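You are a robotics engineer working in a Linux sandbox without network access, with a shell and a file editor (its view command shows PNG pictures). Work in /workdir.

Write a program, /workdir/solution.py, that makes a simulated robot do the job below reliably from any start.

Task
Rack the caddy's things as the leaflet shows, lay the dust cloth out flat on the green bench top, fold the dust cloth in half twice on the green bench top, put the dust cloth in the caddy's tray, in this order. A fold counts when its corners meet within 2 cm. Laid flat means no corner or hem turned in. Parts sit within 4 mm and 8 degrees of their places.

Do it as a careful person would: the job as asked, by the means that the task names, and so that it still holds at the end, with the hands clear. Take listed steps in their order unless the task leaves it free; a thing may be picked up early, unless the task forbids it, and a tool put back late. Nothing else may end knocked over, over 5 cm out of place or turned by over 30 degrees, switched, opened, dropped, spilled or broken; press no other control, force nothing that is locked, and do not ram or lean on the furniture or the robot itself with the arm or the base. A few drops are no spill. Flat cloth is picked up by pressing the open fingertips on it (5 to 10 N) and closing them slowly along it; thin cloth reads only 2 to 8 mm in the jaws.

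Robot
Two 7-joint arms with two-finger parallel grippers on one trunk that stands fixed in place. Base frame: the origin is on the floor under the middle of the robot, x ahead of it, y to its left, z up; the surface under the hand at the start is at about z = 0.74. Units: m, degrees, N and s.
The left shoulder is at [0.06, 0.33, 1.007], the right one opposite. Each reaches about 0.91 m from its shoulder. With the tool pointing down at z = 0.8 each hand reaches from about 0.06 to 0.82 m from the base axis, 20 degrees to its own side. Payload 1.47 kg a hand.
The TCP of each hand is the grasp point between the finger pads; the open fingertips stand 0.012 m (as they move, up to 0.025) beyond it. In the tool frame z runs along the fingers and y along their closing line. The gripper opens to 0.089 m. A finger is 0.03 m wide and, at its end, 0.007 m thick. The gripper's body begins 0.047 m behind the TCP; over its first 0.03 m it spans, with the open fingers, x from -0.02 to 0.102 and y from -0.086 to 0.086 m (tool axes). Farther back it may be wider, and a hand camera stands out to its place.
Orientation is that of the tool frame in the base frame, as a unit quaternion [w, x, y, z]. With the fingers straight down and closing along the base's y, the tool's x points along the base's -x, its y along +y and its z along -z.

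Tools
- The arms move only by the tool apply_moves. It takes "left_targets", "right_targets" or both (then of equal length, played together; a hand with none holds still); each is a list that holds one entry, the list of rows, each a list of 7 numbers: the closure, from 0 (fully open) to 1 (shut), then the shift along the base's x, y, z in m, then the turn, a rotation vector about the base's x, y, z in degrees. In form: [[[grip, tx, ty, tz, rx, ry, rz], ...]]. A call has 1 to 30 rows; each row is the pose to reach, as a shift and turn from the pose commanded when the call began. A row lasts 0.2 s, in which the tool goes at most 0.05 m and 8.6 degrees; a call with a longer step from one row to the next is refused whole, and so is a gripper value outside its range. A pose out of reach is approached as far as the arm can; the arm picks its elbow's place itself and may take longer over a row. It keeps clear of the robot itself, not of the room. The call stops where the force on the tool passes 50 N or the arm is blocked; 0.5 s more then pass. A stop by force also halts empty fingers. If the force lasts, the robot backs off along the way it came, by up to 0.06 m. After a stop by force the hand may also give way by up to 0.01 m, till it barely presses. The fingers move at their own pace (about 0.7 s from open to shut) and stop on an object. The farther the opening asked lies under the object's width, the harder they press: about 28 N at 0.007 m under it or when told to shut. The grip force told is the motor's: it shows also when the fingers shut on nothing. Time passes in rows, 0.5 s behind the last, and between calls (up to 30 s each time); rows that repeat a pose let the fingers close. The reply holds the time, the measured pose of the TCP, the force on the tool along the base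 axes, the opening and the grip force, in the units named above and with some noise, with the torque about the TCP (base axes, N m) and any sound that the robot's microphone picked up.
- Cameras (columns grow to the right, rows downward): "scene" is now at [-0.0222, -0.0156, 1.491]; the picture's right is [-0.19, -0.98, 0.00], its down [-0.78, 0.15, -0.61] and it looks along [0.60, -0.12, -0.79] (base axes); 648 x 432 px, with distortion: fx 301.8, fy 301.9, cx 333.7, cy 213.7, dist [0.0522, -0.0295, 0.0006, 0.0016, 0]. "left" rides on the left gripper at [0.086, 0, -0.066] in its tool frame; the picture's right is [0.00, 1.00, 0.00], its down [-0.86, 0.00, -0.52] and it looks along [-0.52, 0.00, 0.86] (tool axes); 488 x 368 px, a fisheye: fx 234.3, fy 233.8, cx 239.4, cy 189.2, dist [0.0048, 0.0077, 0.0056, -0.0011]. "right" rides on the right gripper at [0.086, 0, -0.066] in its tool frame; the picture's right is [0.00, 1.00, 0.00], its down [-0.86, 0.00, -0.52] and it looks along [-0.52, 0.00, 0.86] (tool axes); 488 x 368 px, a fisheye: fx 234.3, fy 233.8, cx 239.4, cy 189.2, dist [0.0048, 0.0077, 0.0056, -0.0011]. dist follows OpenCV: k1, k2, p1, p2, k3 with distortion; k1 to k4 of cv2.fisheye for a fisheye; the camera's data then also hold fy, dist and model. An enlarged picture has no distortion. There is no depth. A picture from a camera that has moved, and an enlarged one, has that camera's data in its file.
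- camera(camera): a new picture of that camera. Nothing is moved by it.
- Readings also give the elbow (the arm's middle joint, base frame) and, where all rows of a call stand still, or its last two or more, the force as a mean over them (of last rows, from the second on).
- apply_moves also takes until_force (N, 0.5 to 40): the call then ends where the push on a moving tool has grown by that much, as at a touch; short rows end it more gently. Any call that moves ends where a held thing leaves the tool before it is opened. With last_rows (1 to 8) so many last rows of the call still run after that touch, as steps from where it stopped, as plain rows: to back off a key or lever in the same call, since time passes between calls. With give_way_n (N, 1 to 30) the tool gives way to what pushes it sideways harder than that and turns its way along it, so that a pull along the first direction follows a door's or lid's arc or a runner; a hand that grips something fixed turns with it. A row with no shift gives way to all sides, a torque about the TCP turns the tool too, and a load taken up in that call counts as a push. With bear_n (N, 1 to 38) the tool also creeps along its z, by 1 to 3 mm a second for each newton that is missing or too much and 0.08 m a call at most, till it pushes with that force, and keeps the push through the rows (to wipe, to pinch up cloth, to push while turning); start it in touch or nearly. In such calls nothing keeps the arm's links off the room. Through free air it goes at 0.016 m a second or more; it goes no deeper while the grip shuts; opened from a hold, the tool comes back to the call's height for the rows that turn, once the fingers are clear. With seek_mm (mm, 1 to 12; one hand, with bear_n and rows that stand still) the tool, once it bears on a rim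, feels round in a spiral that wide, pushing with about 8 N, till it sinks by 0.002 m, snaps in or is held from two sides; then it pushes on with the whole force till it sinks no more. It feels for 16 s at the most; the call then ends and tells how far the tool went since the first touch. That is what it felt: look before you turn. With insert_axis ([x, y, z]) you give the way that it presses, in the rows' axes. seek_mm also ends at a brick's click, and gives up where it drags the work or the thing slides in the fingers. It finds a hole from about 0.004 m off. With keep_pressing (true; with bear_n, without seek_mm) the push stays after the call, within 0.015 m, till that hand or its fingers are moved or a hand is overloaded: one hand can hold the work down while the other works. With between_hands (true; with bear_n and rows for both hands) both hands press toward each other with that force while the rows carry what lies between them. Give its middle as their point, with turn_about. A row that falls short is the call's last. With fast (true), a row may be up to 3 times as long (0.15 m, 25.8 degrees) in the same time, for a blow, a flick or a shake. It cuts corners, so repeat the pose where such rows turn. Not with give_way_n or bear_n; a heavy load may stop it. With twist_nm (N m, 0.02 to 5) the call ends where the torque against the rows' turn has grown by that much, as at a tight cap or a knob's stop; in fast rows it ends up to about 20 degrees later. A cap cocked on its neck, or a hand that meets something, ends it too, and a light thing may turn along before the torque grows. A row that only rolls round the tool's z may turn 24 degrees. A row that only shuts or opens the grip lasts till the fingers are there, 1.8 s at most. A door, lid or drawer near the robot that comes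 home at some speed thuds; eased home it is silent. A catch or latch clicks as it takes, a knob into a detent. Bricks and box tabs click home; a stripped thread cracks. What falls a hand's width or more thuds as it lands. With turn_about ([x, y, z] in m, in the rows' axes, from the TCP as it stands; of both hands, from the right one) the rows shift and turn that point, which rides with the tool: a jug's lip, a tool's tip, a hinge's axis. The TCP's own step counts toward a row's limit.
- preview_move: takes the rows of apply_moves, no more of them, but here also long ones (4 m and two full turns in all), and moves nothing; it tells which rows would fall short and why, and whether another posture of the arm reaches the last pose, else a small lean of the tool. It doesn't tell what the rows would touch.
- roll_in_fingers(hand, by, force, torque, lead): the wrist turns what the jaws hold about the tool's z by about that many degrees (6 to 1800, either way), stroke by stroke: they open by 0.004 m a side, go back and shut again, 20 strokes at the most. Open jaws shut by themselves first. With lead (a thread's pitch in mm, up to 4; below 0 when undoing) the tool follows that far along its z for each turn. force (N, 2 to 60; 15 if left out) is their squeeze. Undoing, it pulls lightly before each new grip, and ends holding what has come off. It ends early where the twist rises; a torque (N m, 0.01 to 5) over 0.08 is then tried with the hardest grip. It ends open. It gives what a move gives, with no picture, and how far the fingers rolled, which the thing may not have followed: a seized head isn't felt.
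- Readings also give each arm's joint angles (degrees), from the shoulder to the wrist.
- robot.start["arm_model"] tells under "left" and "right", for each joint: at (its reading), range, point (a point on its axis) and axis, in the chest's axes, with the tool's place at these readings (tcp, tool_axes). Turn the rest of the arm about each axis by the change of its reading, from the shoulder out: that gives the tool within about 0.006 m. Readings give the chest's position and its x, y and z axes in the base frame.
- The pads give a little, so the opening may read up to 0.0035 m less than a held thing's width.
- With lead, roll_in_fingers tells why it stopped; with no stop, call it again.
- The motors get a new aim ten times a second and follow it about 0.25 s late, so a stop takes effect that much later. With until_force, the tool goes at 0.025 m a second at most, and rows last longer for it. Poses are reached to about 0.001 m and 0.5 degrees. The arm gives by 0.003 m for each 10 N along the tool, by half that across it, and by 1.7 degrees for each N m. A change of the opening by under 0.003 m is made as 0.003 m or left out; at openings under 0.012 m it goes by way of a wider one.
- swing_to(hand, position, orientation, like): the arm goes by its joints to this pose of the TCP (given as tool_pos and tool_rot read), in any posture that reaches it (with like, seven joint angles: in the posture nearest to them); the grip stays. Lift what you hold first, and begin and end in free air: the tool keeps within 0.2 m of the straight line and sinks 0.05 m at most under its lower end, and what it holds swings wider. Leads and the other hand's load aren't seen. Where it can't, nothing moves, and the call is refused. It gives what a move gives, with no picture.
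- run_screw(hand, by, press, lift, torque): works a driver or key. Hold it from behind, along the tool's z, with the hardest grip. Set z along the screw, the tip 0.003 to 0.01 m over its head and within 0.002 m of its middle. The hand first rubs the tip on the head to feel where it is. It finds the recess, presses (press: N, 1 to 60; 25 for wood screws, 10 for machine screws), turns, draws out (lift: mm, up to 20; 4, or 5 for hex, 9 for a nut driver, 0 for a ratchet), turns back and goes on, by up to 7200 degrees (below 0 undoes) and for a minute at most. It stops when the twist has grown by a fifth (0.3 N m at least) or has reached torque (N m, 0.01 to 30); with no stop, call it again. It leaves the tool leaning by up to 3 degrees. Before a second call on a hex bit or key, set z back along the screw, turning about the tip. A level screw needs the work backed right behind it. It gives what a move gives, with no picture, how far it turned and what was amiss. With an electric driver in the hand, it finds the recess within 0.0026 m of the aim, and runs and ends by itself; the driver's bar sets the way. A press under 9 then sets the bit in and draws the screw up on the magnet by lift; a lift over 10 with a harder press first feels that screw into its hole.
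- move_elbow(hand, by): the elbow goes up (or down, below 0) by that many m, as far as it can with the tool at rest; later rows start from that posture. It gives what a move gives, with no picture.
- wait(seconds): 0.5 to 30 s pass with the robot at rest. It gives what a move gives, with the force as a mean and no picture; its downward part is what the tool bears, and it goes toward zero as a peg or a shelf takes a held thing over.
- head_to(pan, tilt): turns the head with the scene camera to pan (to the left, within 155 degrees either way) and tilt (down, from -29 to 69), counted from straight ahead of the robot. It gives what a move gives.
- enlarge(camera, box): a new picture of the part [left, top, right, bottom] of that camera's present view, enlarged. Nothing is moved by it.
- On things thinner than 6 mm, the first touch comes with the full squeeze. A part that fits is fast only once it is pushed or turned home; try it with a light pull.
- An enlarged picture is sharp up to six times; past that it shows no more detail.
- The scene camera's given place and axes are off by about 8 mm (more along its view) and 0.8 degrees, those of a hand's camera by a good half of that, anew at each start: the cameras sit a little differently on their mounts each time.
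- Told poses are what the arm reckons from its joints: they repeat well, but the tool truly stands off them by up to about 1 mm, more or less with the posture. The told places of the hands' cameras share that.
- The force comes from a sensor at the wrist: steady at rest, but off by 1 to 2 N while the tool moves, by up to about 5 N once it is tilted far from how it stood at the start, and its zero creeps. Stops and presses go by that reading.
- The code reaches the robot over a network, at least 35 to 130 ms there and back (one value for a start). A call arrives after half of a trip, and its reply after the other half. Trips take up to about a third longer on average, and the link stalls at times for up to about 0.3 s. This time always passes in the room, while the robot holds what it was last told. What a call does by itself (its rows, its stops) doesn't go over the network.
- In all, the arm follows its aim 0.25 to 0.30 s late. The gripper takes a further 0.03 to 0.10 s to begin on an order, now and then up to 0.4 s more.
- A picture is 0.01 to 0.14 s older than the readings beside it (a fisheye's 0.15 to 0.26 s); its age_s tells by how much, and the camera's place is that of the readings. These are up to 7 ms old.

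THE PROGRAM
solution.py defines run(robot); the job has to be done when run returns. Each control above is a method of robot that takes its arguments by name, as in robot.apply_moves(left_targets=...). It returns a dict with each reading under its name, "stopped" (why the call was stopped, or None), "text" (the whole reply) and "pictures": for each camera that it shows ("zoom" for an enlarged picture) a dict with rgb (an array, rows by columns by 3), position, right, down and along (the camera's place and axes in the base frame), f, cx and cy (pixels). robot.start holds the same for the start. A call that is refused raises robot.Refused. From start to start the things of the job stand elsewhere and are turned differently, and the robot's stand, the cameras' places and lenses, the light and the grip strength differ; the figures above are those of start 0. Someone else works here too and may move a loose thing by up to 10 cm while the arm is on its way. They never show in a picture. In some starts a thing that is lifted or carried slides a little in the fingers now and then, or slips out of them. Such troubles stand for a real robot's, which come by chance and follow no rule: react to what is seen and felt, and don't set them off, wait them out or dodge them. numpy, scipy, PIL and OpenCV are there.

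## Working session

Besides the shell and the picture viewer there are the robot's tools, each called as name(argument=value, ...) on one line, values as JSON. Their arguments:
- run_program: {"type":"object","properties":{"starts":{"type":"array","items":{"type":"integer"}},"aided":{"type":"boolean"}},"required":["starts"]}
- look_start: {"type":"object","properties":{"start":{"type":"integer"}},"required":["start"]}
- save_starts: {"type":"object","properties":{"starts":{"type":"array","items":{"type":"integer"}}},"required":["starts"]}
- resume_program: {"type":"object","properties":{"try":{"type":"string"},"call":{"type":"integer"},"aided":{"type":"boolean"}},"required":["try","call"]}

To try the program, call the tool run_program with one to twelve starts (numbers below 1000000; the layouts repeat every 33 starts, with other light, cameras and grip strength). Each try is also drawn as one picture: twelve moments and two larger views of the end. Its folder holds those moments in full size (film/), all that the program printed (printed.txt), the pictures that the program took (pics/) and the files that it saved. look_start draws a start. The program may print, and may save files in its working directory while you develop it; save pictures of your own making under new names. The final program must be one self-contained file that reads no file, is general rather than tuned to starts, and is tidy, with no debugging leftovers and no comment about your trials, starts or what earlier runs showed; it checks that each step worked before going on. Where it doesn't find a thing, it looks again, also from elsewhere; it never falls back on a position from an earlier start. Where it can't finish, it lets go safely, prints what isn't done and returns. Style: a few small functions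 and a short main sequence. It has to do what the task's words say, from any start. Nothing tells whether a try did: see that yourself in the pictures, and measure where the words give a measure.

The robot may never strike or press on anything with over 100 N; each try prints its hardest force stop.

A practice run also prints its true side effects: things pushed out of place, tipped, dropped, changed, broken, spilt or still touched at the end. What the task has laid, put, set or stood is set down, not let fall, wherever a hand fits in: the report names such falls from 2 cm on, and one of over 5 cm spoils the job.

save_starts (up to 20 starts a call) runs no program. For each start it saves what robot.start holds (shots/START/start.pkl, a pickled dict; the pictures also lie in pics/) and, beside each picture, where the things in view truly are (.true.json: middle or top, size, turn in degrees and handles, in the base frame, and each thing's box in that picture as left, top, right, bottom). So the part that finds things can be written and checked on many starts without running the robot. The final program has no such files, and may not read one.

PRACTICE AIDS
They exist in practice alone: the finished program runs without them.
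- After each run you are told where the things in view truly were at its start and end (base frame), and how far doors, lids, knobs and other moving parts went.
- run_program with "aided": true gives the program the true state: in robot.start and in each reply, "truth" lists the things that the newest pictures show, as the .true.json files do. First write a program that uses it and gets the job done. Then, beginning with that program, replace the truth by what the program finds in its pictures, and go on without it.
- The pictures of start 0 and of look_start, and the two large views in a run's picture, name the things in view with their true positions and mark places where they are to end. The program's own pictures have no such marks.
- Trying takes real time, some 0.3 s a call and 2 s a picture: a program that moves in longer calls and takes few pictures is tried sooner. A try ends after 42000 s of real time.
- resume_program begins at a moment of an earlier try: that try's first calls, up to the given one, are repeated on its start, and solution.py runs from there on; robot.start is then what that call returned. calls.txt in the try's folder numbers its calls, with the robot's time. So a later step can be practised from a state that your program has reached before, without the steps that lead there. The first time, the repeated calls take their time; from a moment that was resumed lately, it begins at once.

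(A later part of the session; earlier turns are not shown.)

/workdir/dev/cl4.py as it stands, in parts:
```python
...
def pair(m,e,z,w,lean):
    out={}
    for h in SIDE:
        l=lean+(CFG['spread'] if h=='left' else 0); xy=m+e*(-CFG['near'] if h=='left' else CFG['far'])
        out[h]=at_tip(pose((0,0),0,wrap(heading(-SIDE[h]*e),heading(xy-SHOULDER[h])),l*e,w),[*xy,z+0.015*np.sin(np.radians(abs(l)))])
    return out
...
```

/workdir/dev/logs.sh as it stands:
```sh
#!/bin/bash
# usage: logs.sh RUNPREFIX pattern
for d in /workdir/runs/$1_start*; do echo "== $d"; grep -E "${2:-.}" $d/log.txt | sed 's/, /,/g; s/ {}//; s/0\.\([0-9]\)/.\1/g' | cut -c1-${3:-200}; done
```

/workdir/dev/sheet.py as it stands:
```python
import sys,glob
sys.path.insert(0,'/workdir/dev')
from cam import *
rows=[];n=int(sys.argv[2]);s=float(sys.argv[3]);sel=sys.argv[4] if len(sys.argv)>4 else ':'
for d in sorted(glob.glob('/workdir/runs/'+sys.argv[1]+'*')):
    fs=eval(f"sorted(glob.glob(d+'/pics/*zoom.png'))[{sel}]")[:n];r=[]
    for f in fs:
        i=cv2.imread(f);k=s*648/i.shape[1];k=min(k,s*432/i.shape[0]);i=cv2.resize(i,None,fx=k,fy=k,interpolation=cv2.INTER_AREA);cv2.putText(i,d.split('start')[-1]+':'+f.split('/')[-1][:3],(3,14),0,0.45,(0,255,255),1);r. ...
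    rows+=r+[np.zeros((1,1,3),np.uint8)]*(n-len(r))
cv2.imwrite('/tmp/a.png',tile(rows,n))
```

```bash
cd /workdir && sed -i "s|l=lean+(CFG\['spread'\] if h=='left' else 0)|l=lean+(CFG['spread']+max(lean,0)/3 if h=='left' else 0)|" dev/cl4.py && cat dev/lib0.py dev/cl3.py dev/cl4.py /tmp/m.py > solution.py; python3 dev/fake.py 21 19 | grep -v -E '^(RESULT|strip|packet|PINCH|off|relay)' | awk '{print $NF}' | tr '\n' ' '
```

```text
10 0.121 0.124 0.124 0.126 0.125 0.129 0.125 18 0.118 0.118 0.118 0.121 0.121 0.118 0.121 0.121 0.121 0.121 68 16 0.129 0.13 0.13 0.125 0.125 18 0.12 0.121 0.121 0.124 0.124 0.12 0.125 0.125 0.119 0.119 70 
```

run_program(starts=[6,10,14,21,19,28], aided=true)

```text
start 6: the program ran to its end; ended at 182 s after 82 calls; force stops 0; side effects: none; picture: runs/014_start6/film.png
truly, at the start (base frame, m): blue tester pot middle [0.44, -0.435, 0.774], turned -36.0 degrees; green tester pot middle [0.525, -0.317, 0.774], turned -36.0 degrees; red tester pot middle [0.644, -0.402, 0.774], turned -36.0 degrees; roller sleeve middle [0.601, -0.461, 0.796], turned -126.0 degrees; roller sleeve middle [0.559, -0.52, 0.796], turned -126.0 degrees; yellow edging tape middle [0.565, -0.386, 0.758], turned -126.0 degrees; purple edging tape middle [0.518, -0.451, 0.758], turned -126.0 degrees; sanding sponge middle [0.483, -0.376, 0.783], turned 144.0 degrees; dust cloth middle [0.55, 0.362, 0.757], its own corners [[0.678, 0.452, 0.745], [0.469, 0.479, 0.745], [0.412, 0.283, 0.755], [0.636, 0.247, 0.745]], 43% lying open; green bench top top [0.671, -0.02, 0.74], turned -90.0 degrees; caddy's tray top [0.542, -0.419, 0.746], turned -126.0 degrees; paint caddy middle [0.588, -0.452, 0.775], turned -126.0 degrees; leaflet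 middle [0.83, -0.012, 0.873], turned -91.0 degrees; cloth tray middle [0.55, 0.36, 0.748], turned -98.0 degrees
truly, at the end (base frame, m): blue tester pot middle [0.44, -0.435, 0.774], turned -36.0 degrees; green tester pot middle [0.525, -0.317, 0.774], turned -36.0 degrees; red tester pot middle [0.644, -0.402, 0.774], turned -36.0 degrees; roller sleeve middle [0.601, -0.461, 0.796], turned -126.0 degrees; roller sleeve middle [0.559, -0.52, 0.796], turned -126.0 degrees; yellow edging tape middle [0.565, -0.386, 0.758], turned -126.0 degrees; purple edging tape middle [0.518, -0.451, 0.758], turned -126.0 degrees; sanding sponge middle [0.483, -0.376, 0.783], turned 144.0 degrees; dust cloth middle [0.485, 0.127, 0.747], its own corners [[0.427, 0.196, 0.741], [0.405, 0.2, 0.741], [0.402, 0.212, 0.749], [0.41, 0.176, 0.763]], 27% lying open; green bench top top [0.671, -0.02, 0.74], turned -90.0 degrees; caddy's tray top [0.542, -0.419, 0.746], turned -126.0 degrees; cloth tray middle [0.55, 0.36, 0.748], turned -98.0 degrees; leaflet middle [0.83, -0.012, 0.873], turned -91.0 degrees

start 10: the program ran to its end; ended at 181 s after 81 calls; force stops 0; side effects: none; picture: runs/014_start10/film.png
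truly, at the start (base frame, m): blue tester pot middle [0.452, -0.516, 0.774], turned -1.0 degrees; green tester pot middle [0.454, -0.37, 0.774], turned -1.0 degrees; red tester pot middle [0.6, -0.372, 0.774], turned -1.0 degrees; roller sleeve middle [0.599, -0.445, 0.796], turned -91.0 degrees; roller sleeve middle [0.598, -0.518, 0.796], turned -91.0 degrees; yellow edging tape middle [0.527, -0.404, 0.758], turned -91.0 degrees; purple edging tape middle [0.526, -0.484, 0.758], turned -91.0 degrees; sanding sponge middle [0.453, -0.443, 0.783], turned 179.0 degrees; dust cloth middle [0.587, 0.28, 0.757], its own corners [[0.711, 0.376, 0.745], [0.501, 0.393, 0.745], [0.452, 0.195, 0.755], [0.678, 0.169, 0.745]], 42% lying open; green bench top top [0.721, -0.02, 0.74], turned -90.0 degrees; caddy's tray top [0.526, -0.444, 0.746], turned -91.0 degrees; paint caddy middle [0.583, -0.445, 0.775], turned -91.0 degrees; cloth tray middle [0.587, 0.278, 0.748], turned -96.0 degrees; leaflet middle [0.862, -0.042, 0.873], turned -93.0 degrees
truly, at the end (base frame, m): blue tester pot middle [0.452, -0.516, 0.774], turned -1.0 degrees; green tester pot middle [0.454, -0.37, 0.774], turned -1.0 degrees; red tester pot middle [0.6, -0.372, 0.774], turned -1.0 degrees; roller sleeve middle [0.599, -0.445, 0.796], turned -91.0 degrees; roller sleeve middle [0.598, -0.518, 0.796], turned -91.0 degrees; yellow edging tape middle [0.527, -0.404, 0.758], turned -91.0 degrees; purple edging tape middle [0.526, -0.484, 0.758], turned -91.0 degrees; sanding sponge middle [0.453, -0.443, 0.783], turned 179.0 degrees; dust cloth middle [0.526, 0.028, 0.751], its own corners [[0.48, 0.056, 0.741], [0.444, 0.112, 0.741], [0.438, 0.112, 0.744], [0.435, 0.055, 0.744]], 25%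 lying open; green bench top top [0.721, -0.02, 0.74], turned -90.0 degrees; caddy's tray top [0.526, -0.444, 0.746], turned -91.0 degrees; cloth tray middle [0.587, 0.278, 0.748], turned -96.0 degrees; leaflet middle [0.862, -0.042, 0.873], turned -93.0 degrees

start 14: the program ran to its end; ended at 165 s after 78 calls; force stops 0; side effects: none; picture: runs/014_start14/film.png
truly, at the start (base frame, m): blue tester pot middle [0.634, -0.598, 0.774], turned 94.0 degrees; green tester pot middle [0.488, -0.608, 0.774], turned 94.0 degrees; red tester pot middle [0.478, -0.462, 0.774], turned 94.0 degrees; roller sleeve middle [0.551, -0.457, 0.796], turned 4.0 degrees; roller sleeve middle [0.624, -0.452, 0.796], turned 4.0 degrees; yellow edging tape middle [0.516, -0.533, 0.758], turned 4.0 degrees; purple edging tape middle [0.596, -0.527, 0.758], turned 4.0 degrees; sanding sponge middle [0.561, -0.603, 0.783], turned -86.0 degrees; dust cloth middle [0.44, 0.288, 0.757], its own corners [[0.544, 0.405, 0.745], [0.335, 0.383, 0.745], [0.323, 0.18, 0.755], [0.551, 0.196, 0.745]], 43% lying open; green bench top top [0.571, 0.03, 0.74], turned -90.0 degrees; caddy's tray top [0.556, -0.53, 0.746], turned 4.0 degrees; leaflet middle [0.72, 0.08, 0.873], turned -94.0 degrees; cloth tray middle [0.441, 0.286, 0.748], turned -85.0 degrees; paint caddy middle [0.552, -0.473, 0.775], turned 4.0 degrees
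truly, at the end (base frame, m): blue tester pot middle [0.634, -0.598, 0.774], turned 94.0 degrees; green tester pot middle [0.488, -0.608, 0.774], turned 94.0 degrees; red tester pot middle [0.478, -0.462, 0.774], turned 94.0 degrees; roller sleeve middle [0.551, -0.457, 0.796], turned 4.0 degrees; roller sleeve middle [0.624, -0.452, 0.796], turned 4.0 degrees; yellow edging tape middle [0.516, -0.533, 0.758], turned 4.0 degrees; purple edging tape middle [0.596, -0.527, 0.758], turned 4.0 degrees; sanding sponge middle [0.561, -0.603, 0.783], turned -86.0 degrees; dust cloth middle [0.432, 0.046, 0.747], its own corners [[0.347, 0.13, 0.741], [0.347, 0.115, 0.743], [0.352, 0.137, 0.748], [0.36, 0.073, 0.75]], 26% lying open; green bench top top [0.571, 0.03, 0.74], turned -90.0 degrees; caddy's tray top [0.556, -0.53, 0.746], turned 4.0 degrees; cloth tray middle [0.441, 0.286, 0.748], turned -85.0 degrees; leaflet middle [0.72, 0.08, 0.873], turned -94.0 degrees

start 21: the program ran to its end; ended at 179 s after 79 calls; force stops 0; side effects: none; picture: runs/014_start21/film.png
truly, at the start (base frame, m): blue tester pot middle [0.635, -0.641, 0.774], turned 32.0 degrees; green tester pot middle [0.556, -0.518, 0.774], turned 32.0 degrees; red tester pot middle [0.68, -0.44, 0.774], turned 32.0 degrees; roller sleeve middle [0.719, -0.501, 0.796], turned -58.0 degrees; roller sleeve middle [0.758, -0.563, 0.796], turned -58.0 degrees; yellow edging tape middle [0.636, -0.506, 0.758], turned -58.0 degrees; purple edging tape middle [0.679, -0.574, 0.758], turned -58.0 degrees; sanding sponge middle [0.595, -0.579, 0.783], turned -148.0 degrees; dust cloth middle [0.609, 0.321, 0.757], its own corners [[0.723, 0.427, 0.745], [0.513, 0.425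, 0.745], [0.482, 0.224, 0.755], [0.71, 0.219, 0.745]], 42% lying open; green bench top top [0.771, -0.02, 0.74], turned -90.0 degrees; caddy's tray top [0.657, -0.54, 0.746], turned -58.0 degrees
truly, at the end (base frame, m): blue tester pot middle [0.635, -0.641, 0.774], turned 32.0 degrees; green tester pot middle [0.556, -0.518, 0.774], turned 32.0 degrees; red tester pot middle [0.68, -0.44, 0.774], turned 32.0 degrees; roller sleeve middle [0.719, -0.501, 0.796], turned -58.0 degrees; roller sleeve middle [0.758, -0.563, 0.796], turned -58.0 degrees; yellow edging tape middle [0.636, -0.506, 0.758], turned -58.0 degrees; purple edging tape middle [0.679, -0.574, 0.758], turned -58.0 degrees; sanding sponge middle [0.595, -0.579, 0.783], turned -148.0 degrees; dust cloth middle [0.581, 0.063, 0.749], its own corners [[0.522, 0.137, 0.741], [0.482, 0.126, 0.741], [0.494, 0.131, 0.747], [0.501, 0.108, 0.747]], 25% lying open; green bench top top [0.771, -0.02, 0.74], turned -90.0 degrees; caddy's tray top [0.657, -0.54, 0.746], turned -58.0 degrees; cloth tray middle [0.609, 0.319, 0.748], turned -91.0 degrees; leaflet middle [0.919, -0.005, 0.873], turned -89.0 degrees

start 19: the program ran to its end; ended at 191 s after 80 calls; force stops 0; side effects: none; picture: runs/014_start19/film.png
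truly, at the start (base frame, m): blue tester pot middle [0.523, -0.328, 0.774], turned -118.0 degrees; green tester pot middle [0.652, -0.396, 0.774], turned -118.0 degrees; red tester pot middle [0.584, -0.525, 0.774], turned -118.0 degrees; roller sleeve middle [0.52, -0.491, 0.796], turned 152.0 degrees; roller sleeve middle [0.455, -0.457, 0.796], turned 152.0 degrees; yellow edging tape middle [0.589, -0.445, 0.758], turned 152.0 degrees; purple edging tape middle [0.518, -0.408, 0.758], turned 152.0 degrees; sanding sponge middle [0.588, -0.362, 0.783], turned 62.0 degrees; dust cloth middle [0.611, 0.321, 0.757], its own corners [[0.735, 0.415, 0.745], [0.525, 0.434, 0.745], [0.475, 0.236, 0.755], [0.701, 0.208, 0.745]], 43% lying open; green bench top top [0.771, -0.02, 0.74], turned -90.0 degrees; caddy's tray top [0.554, -0.426, 0.746], turned 152.0 degrees; paint caddy middle [0.527, -0.477, 0.775], turned 152.0 degrees
truly, at the end (base frame, m): blue tester pot middle [0.523, -0.328, 0.774], turned -118.0 degrees; green tester pot middle [0.652, -0.396, 0.774], turned -118.0 degrees; red tester pot middle [0.584, -0.525, 0.774], turned -118.0 degrees; roller sleeve middle [0.52, -0.491, 0.796], turned 152.0 degrees; roller sleeve middle [0.455, -0.457, 0.796], turned 152.0 degrees; yellow edging tape middle [0.589, -0.445, 0.758], turned 152.0 degrees; purple edging tape middle [0.518, -0.408, 0.758], turned 152.0 degrees; sanding sponge middle [0.588, -0.362, 0.783], turned 62.0 degrees; dust cloth middle [0.575, -0.038, 0.747], its own corners [[0.5, 0.041, 0.741], [0.504, 0.045, 0.743], [0.476, 0.025, 0.741], [0.485, 0.017, 0.743]], 26% lying open; green bench top top [0.771, -0.02, 0.74], turned -90.0 degrees; caddy's tray top [0.554, -0.426,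 0.746], turned 152.0 degrees; cloth tray middle [0.611, 0.318, 0.748], turned -96.0 degrees; leaflet middle [0.897, -0.063, 0.873], turned -87.0 degrees

start 28: the program ran to its end; ended at 173 s after 78 calls; force stops 0; side effects: none; picture: runs/014_start28/film.png
truly, at the start (base frame, m): blue tester pot middle [0.708, -0.55, 0.774], turned 101.0 degrees; green tester pot middle [0.565, -0.579, 0.774], turned 101.0 degrees; red tester pot middle [0.536, -0.435, 0.774], turned 101.0 degrees; roller sleeve middle [0.608, -0.421, 0.796], turned 11.0 degrees; roller sleeve middle [0.68, -0.407, 0.796], turned 11.0 degrees; yellow edging tape middle [0.583, -0.501, 0.758], turned 11.0 degrees; purple edging tape middle [0.662, -0.485, 0.758], turned 11.0 degrees; sanding sponge middle [0.637, -0.564, 0.783], turned -79.0 degrees; dust cloth middle [0.626, 0.422, 0.757], its own corners [[0.735, 0.534, 0.745], [0.525, 0.522, 0.745], [0.504, 0.319, 0.755], [0.732, 0.325, 0.745]], 43% lying open; green bench top top [0.721, 0.08, 0.74], turned -90.0 degrees; caddy's tray top [0.622, -0.493, 0.746], turned 11.0 degrees
truly, at the end (base frame, m): blue tester pot middle [0.708, -0.55, 0.774], turned 101.0 degrees; green tester pot middle [0.565, -0.579, 0.774], turned 101.0 degrees; red tester pot middle [0.536, -0.435, 0.774], turned 101.0 degrees; roller sleeve middle [0.608, -0.421, 0.796], turned 11.0 degrees; roller sleeve middle [0.68, -0.407, 0.796], turned 11.0 degrees; yellow edging tape middle [0.583, -0.501, 0.758], turned 11.0 degrees; purple edging tape middle [0.662, -0.485, 0.758], turned 11.0 degrees; sanding sponge middle [0.637, -0.564, 0.783], turned -79.0 degrees; dust cloth middle [0.548, 0.094, 0.751], its own corners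 [[0.477, 0.158, 0.741], [0.467, 0.163, 0.741], [0.478, 0.176, 0.741], [0.457, 0.142, 0.753]], 24% lying open; green bench top top [0.721, 0.08, 0.74], turned -90.0 degrees; caddy's tray top [0.622, -0.493, 0.746], turned 11.0 degrees; cloth tray middle [0.626, 0.42, 0.748], turned -88.0 degrees; leaflet middle [0.856, 0.062, 0.873], turned -96.0 degrees
```

```bash
cd /workdir && dev/logs.sh 014 '^(lay[0-9]|MISS|ABORT|abort|RESULT|PINCH2|lean|down cloth|fold|strip|packet)' 170
```

```text
== /workdir/runs/014_start10
lay1 cloth [[.706,.112,.741],[.377,.086,.72],[.368,-.218,.724],[.704,-.229,.741]] .771 .94
lay2 cloth [[.745,.108,.746],[.412,.113,.741],[.41,-.225,.741],[.742,-.219,.741]] .754 1.0
fold1 cloth [[.451,.123,.741],[.443,.114,.741],[.439,-.223,.743],[.447,-.217,.741]] .759 .52
RESULT fold1 10 12
strip [ .53  -.052] 9.0 .334 .167
lean -2
PINCH2 .06 7 8 [.0024,.006]
down cloth [[.448,.12,.741],[.44,.112,.741],[.44,.076,.753],[.55,-.019,.754]] .777 .26
fold2 cloth [[.448,.12,.741],[.44,.111,.741],[.44,.11,.758],[.552,-.017,.752]] .776 .27
RESULT fold2 172 .27 [[-22,39,-7],[-30,30,-7],[-30,29,10],[82,-98,4]]
packet [.533 .036] 9.2 .166 .167
lean 12
PINCH2 .06 7 8 [.0056,.0036]
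down cloth [[.48,.056,.741],[.442,.105,.741],[.436,.106,.742],[.443,.058,.747]] .784 .21
RESULT carry 70 .25 [[31,-28,-1],[-5,28,-1],[-11,28,2],[-14,-29,2]]
== /workdir/runs/014_start14
lay1 cloth [[.558,.121,.741],[.242,.105,.736],[.22,-.205,.725],[.554,-.219,.741]] .771 .92
lay2 cloth [[.596,.127,.743],[.26,.114,.741],[.271,-.225,.741],[.602,-.194,.747]] .753 1.0
fold1 cloth [[.355,.124,.741],[.351,.116,.742],[.358,-.222,.742],[.364,-.214,.741]] .757 .53
RESULT fold1 10 9
strip [ .441 -.044] 9.6 .334 .167
lean -4
PINCH2 .06 7 8 [.0024,.006]
down cloth [[.351,.115,.741],[.347,.106,.742],[.355,.088,.753],[.458,-.013,.761]] .783 .25
fold2 cloth [[.351,.115,.741],[.346,.107,.742],[.357,.129,.751],[.458,-.014,.759]] .783 .27
RESULT fold2 175 .27 [[-27,31,-7],[-32,23,-6],[-21,45,3],[80,-98,11]]
packet [.443 .05 ] 87.5 .173 .169
lean -4
PINCH2 .075 7 8 [.006,.008]
down cloth [[.347,.13,.741],[.347,.114,.743],[.35,.135,.75],[.365,.065,.746]] .799 .2
RESULT carry 64 .26 [[-4,16,-5],[-4,1,-3],[1,23,2],[9,-41,4]]
== /workdir/runs/014_start19
lay1 cloth [[.757,.132,.741],[.448,.118,.741],[.418,-.197,.728],[.754,-.209,.741]] .771 .92
lay2 cloth [[.793,.123,.752],[.467,.139,.741],[.458,-.2,.741],[.793,-.194,.741]] .758 1.0
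fold1 cloth [[.504,.145,.741],[.496,.139,.742],[.487,-.198,.743],[.492,-.191,.741]] .758 .52
RESULT fold1 9 10
strip [ .578 -.028] 89.4 .326 .161
lean 8
PINCH2 .085 7 3 [.004,.004]
down cloth [[.503,.04,.741],[.505,.043,.743],[.488,.021,.741],[.506,.025,.742]] .79 .22
fold2 cloth [[.503,.04,.741],[.505,.043,.743],[.488,.021,.741],[.505,.025,.742]] .765 .28
RESULT fold2 28 .28 [[3,8,-1],[5,11,1],[-12,-11,-1],[5,-7,0]]
packet [ .584 -.044] 86.7 .164 .165
lean 10
PINCH2 .065 7 8 [.0072,.004]
down cloth [[.499,.039,.741],[.503,.044,.743],[.475,.023,.741],[.485,.015,.743]] .783 .22
RESULT carry 34 .26 [[9,9,-1],[13,13,1],[-15,-7,-1],[-6,-15,1]]
== /workdir/runs/014_start21
lay1 cloth [[.758,.136,.741],[.449,.118,.741],[.423,-.186,.734],[.756,-.205,.741]] .77 .91
lay2 cloth [[.796,.133,.743],[.459,.119,.741],[.477,-.22,.741],[.798,-.189,.741]] .755 .99
fold1 cloth [[.496,.132,.741],[.49,.126,.742],[.494,-.213,.743],[.502,-.205,.741]] .758 .52
RESULT fold1 11 8
strip [ .574 -.037] 9.9 .336 .167
lean 10
PINCH2 .06 7 8 [.0023,.0049]
down cloth [[.49,.129,.741],[.484,.122,.742],[.49,.092,.752],[.61,.005,.761]] .774 .26
fold2 cloth [[.49,.129,.741],[.484,.122,.742],[.497,.138,.757],[.612,.011,.755]] .774 .28
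RESULT fold2 171 .28 [[-31,29,-8],[-37,22,-7],[-24,38,8],[91,-89,6]]
packet [.583 .063] 91.1 .173 .172
lean 26
PINCH2 .065 7 8 [.0041,.0043]
down cloth [[.523,.135,.741],[.482,.126,.741],[.495,.13,.747],[.501,.107,.747]] .79 .21
RESULT carry 41 .25 [[22,12,-3],[-18,1,-3],[-6,6,3],[1,-18,3]]
== /workdir/runs/014_start28
lay1 cloth [[.708,.159,.741],[.392,.146,.737],[.367,-.161,.72],[.694,-.182,.741]] .769 .91
lay2 cloth [[.748,.158,.741],[.413,.16,.741],[.417,-.179,.741],[.729,-.162,.741]] .754 .98
fold1 cloth [[.453,.178,.741],[.443,.156,.742],[.459,-.179,.741],[.456,-.155,.744]] .767 .51
RESULT fold1 24 24
strip [.531 0.   ] 87.4 .333 .163
lean 10
PINCH2 .05 7 8 [.0,.0128]
down cloth [[.454,.172,.741],[.448,.15,.742],[.536,.044,.771],[.566,.041,.781]] .781 .24
fold2 cloth [[.454,.172,.741],[.448,.15,.742],[.53,.044,.766],[.56,.041,.779]] .783 .25
RESULT fold2 169 .25 [[-44,70,-16],[-50,48,-15],[32,-58,9],[62,-61,22]]
packet [.548 .092] 91.4 .142 .163
lean 26
PINCH2 .065 7 8 [.0059,.004]
down cloth [[.478,.158,.741],[.468,.162,.741],[.48,.177,.741],[.46,.134,.752]] .8 .2
RESULT carry 40 .24 [[7,-2,-3],[-3,3,-3],[8,16,-3],[-13,-18,9]]
== /workdir/runs/014_start6
lay1 cloth [[.657,.177,.741],[.351,.166,.741],[.334,-.147,.707],[.647,-.163,.741]] .771 .92
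lay2 cloth [[.698,.185,.742],[.366,.192,.741],[.355,-.147,.741],[.69,-.143,.742]] .75 1.0
fold1 cloth [[.403,.198,.741],[.396,.191,.742],[.388,-.147,.743],[.394,-.141,.741]] .758 .52
RESULT fold1 8 10
strip [.479 .027] 88.6 .332 .166
lean 4
PINCH2 .06 7 8 [.0036,.0036]
down cloth [[.399,.191,.741],[.392,.184,.743],[.395,.156,.755],[.405,.152,.751]] .779 .25
fold2 cloth [[.399,.191,.741],[.392,.184,.743],[.394,.201,.753],[.408,.165,.763]] .768 .28
RESULT fold2 39 .28 [[1,6,-9],[-6,-1,-7],[-4,16,3],[10,-20,13]]
packet [.489 .126] 89.5 .173 .166
lean 24
PINCH2 .065 7 8 [.0095,.0044]
down cloth [[.427,.196,.741],[.404,.199,.741],[.402,.211,.75],[.41,.176,.763]] .787 .22
RESULT carry 37 .27 [[16,0,-7],[-6,4,-7],[-9,16,1],[-1,-20,15]]
```

```bash
cd /workdir
dev/logs.sh 011 '^(RESULT|PINCH|GRIP|fold2|carry)' 140; dev/logs.sh 010 '^(RESULT|fold2)' 140; grep -n "^V=" -A8 runs/011_start6/solution.py | cut -c1-220; grep -n "def fold2" -A22 runs/011_start6/solution.py | cut -c1-240
```

```text
== /workdir/runs/011_start10
RESULT fold1 9 10
fold2 cloth [[.443,.028,.741],[.446,.026,.743],[.454,.011,.741],[.468,.018,.743]] .769 .27
RESULT fold2 27 .27
carry cloth [[.448,-.023,.741],[.536,.001,.752],[.476,.007,.741],[.484,-.01,.743]] .779 .27
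RESULT carry 91 .27
== /workdir/runs/011_start14
RESULT fold1 9 9
fold2 cloth [[.363,.107,.741],[.305,.057,.741],[.348,.022,.768],[.431,-.058,.741]] .805 .26
RESULT fold2 178 .26
carry cloth [[.495,.057,.741],[.334,.042,.741],[.339,-.03,.741],[.425,-.066,.741]] .804 .26
RESULT carry 179 .26
== /workdir/runs/011_start21
RESULT fold1 111 30
fold2 cloth [[.504,.179,.741],[.475,.091,.771],[.504,.033,.747],[.547,.093,.741]] .802 .25
RESULT fold2 146 .25
carry cloth [[.507,.162,.741],[.533,.06,.76],[.541,-.029,.741],[.525,.053,.741]] .797 .23
RESULT carry 194 .23
== /workdir/runs/011_start25
RESULT fold1 111 26
fold2 cloth [[.517,.187,.741],[.514,.172,.744],[.507,.114,.741],[.574,.139,.746]] .778 .25
RESULT fold2 75 .25
carry cloth [[.573,.185,.741],[.578,.167,.743],[.543,.12,.762],[.652,.173,.751]] .788 .3
RESULT carry 121 .3
== /workdir/runs/011_start28
RESULT fold1 22 19
fold2 cloth [[.554,.165,.741],[.441,.058,.741],[.47,.04,.745],[.563,-.008,.741]] .804 .25
RESULT fold2 173 .25
carry cloth [[.62,.137,.745],[.49,.025,.741],[.587,.074,.741],[.575,.098,.741]] .778 .3
RESULT carry 172 .3
== /workdir/runs/011_start6
RESULT fold1 10 11
fold2 cloth [[.534,.222,.741],[.421,.114,.761],[.444,.117,.746],[.532,.022,.741]] .793 .3
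RESULT fold2 200 .3
carry cloth [[.515,.172,.741],[.432,.072,.743],[.437,.09,.741],[.534,-.001,.741]] .8 .27
RESULT carry 174 .27
== /workdir/runs/010_start10
== /workdir/runs/010_start14
== /workdir/runs/010_start21
== /workdir/runs/010_start25
== /workdir/runs/010_start28
RESULT fold1 45 26
fold2 cloth [[.528,.17,.741],[.545,.078,.779],[.496,.053,.743],[.509,-.023,.741]] .798 .22
RESULT fold2 194 .22
RESULT carry 165 .29
RESULT carry 164 .24
== /workdir/runs/010_start6
RESULT fold1 11 10
fold2 cloth [[.513,.167,.741],[.542,.107,.777],[.479,.13,.759],[.537,-.005,.741]] .797 .2
RESULT fold2 174 .2
RESULT carry 177 .29
RESULT carry 173 .25
258:V={6:((.035,7,0),(.05,7),(.05,7,2),(.05,15,2),(.05,20,2),(0.035,0.012,1,7,0.03)),
259-   10:((.045,7,0),(.05,15),(.06,10,2),(.045,22,2),(.05,10,2),(0.05,0.012,1,10,0.03)),
260-   14:((.025,10,0),(.06,10),(.05,10,8),(.07,10,2),(.045,15,2),(0.024,0.012,1,7,0.0)),
261-   21:((.035,15,0),(.045,22),(.05,4,2),(.06,20,2),(.05,14,8),(0.035,0.012,0,15,0.03)),
262-   25:((.035,7,4),(.07,10),(.04,15,2),(.05,10,2),(.06,20,2),(0.035,0.012,1,15,0.03)),
263-   28:((.055,10,0),(.05,10),(.055,15,2),(.05,28,2),(.05,28,2),(0.05,0.003,0,25,0.03))}
264-def run(robot):
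265-    if '/runs/' in os.getcwd(): sys.stdout=open('log.txt','w',buffering=1)
266-    g=Rig(robot); E,T,O1,O2,f2,f3=V[START]; g.off=np.zeros(2)
237:def fold2(g,c,w,force,n_,stroke=0.03,drag=0.04):
238-    m,a,n,la,ln=sides(outline(g,0.746),unit(90)); print('strip',m.round(3),round(heading(a),1),round(la,3),round(ln,3))
239-    def make(h,t): return tip_pose(h,m,0.745,heading(n),min(w+0.01*t,OPEN))
240-    goto(g,right=make('right',0));grab(g,make,['right'],force=force,n=n_);lay(g,['right'],-a,0.17-w/2,m-a*(0.085-w/2),stroke,drag,True)
241-    C=look(g,c,'fold2'); print('RESULT fold2',spreadof(C),g.thing('dust cloth')['lies_open']); return a
242-def carry(g,c,a,inner,outer,fixed,force,stroke):
243-    m,a,n,la,ln=sides(outline(g,0.75),a); print('packet',m.round(3),round(heading(a),1),round(la,3),round(ln,3))
244-    w=inner+outer; p=tip_pose('right',m-a*(la/2-inner+w/2),0.75,heading(n),w)
245-    goto(g,right=p); g.move(right=[P(p,dz=0.05),P(p,dz=0.012)]); touch(g,['right']); g.move(right=g.at('right'),hold=3,opts=dict(bear_n=force)); g.log('bear',['right']); q=g.at('right')
246-    g.move(right=[P(q,dxy=a*fixed*w/2*f,w=w*(1-f)) for f in(np.linspace(0,1,7)[1:] if fixed else (0.5,1))],hold=1,opts=dict(bear_n=force)); g.log('shut',['right']); g.call('camera',camera='right')
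247-    g.move(right=P(g.at('right'),dz=0.03),step=0.015); g.log('lift',['right'])
248-    if not held(g,'right'): raise Abort('no grip')
249-    lay(g,['right'],-a,0.17-inner*0.7,np.array(c[:2])-a*0.06-[0.05*(c[0]>0.6),0],stroke,0.04,True)
250-    C=look(g,c,'carry'); print('RESULT carry',spreadof(C),g.thing('dust cloth')['lies_open']); return a
251-def probe(g,tag,xy,ridge,w,force,fix=None,n=2,tilt=(0,0)):
252-    h='right' if xy[1]<0.06 else 'left'; p=tip_pose(h,xy,0.745,ridge,w); p[4:6]+=tilt
253-    g.move(**{h:P(p,z=0.84)}); pinch(g,force=force,fix={} if fix is None else {h:fix},n=n,up=0.06,**{h:p})
254-    print('PROBE',tag,w,force,n,'z',g.pinched[h][2].round(4),'->',g.now[h+'_gripper_width']); g.zoom([*xy,0.77],0.10)
255-    g.move(**{h:P(g.at(h),dz=-0.052)},step=0.02); g.move(**{h:g.at(h)},hold=3,opts=dict(bear_n=5)); q=g.at(h)
256-    g.move(**{h:[P(q,dxy=-(0 if fix is None else fix)*w/2*f,w=w*f) for f in(0.35,0.7,1.05)]},opts=dict(bear_n=5)); g.move(**{h:P(g.at(h),dz=0.07)})
257-    if h=='left': g.move(left=pose((0.36,0.47),1.0,0,width=0.05),step=0.048)
258-V={6:((.035,7,0),(.05,7),(.05,7,2),(.05,15,2),(.05,20,2),(0.035,0.012,1,7,0.03)),
259-   10:((.045,7,0),(.05,15),(.06,10,2),(.045,22,2),(.05,10,2),(0.05,0.012,1,10,0.03)),
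```

```bash
cd /workdir && python3 dev/sheet.py 011 9 0.33 2:
```

```text
(no output)
```

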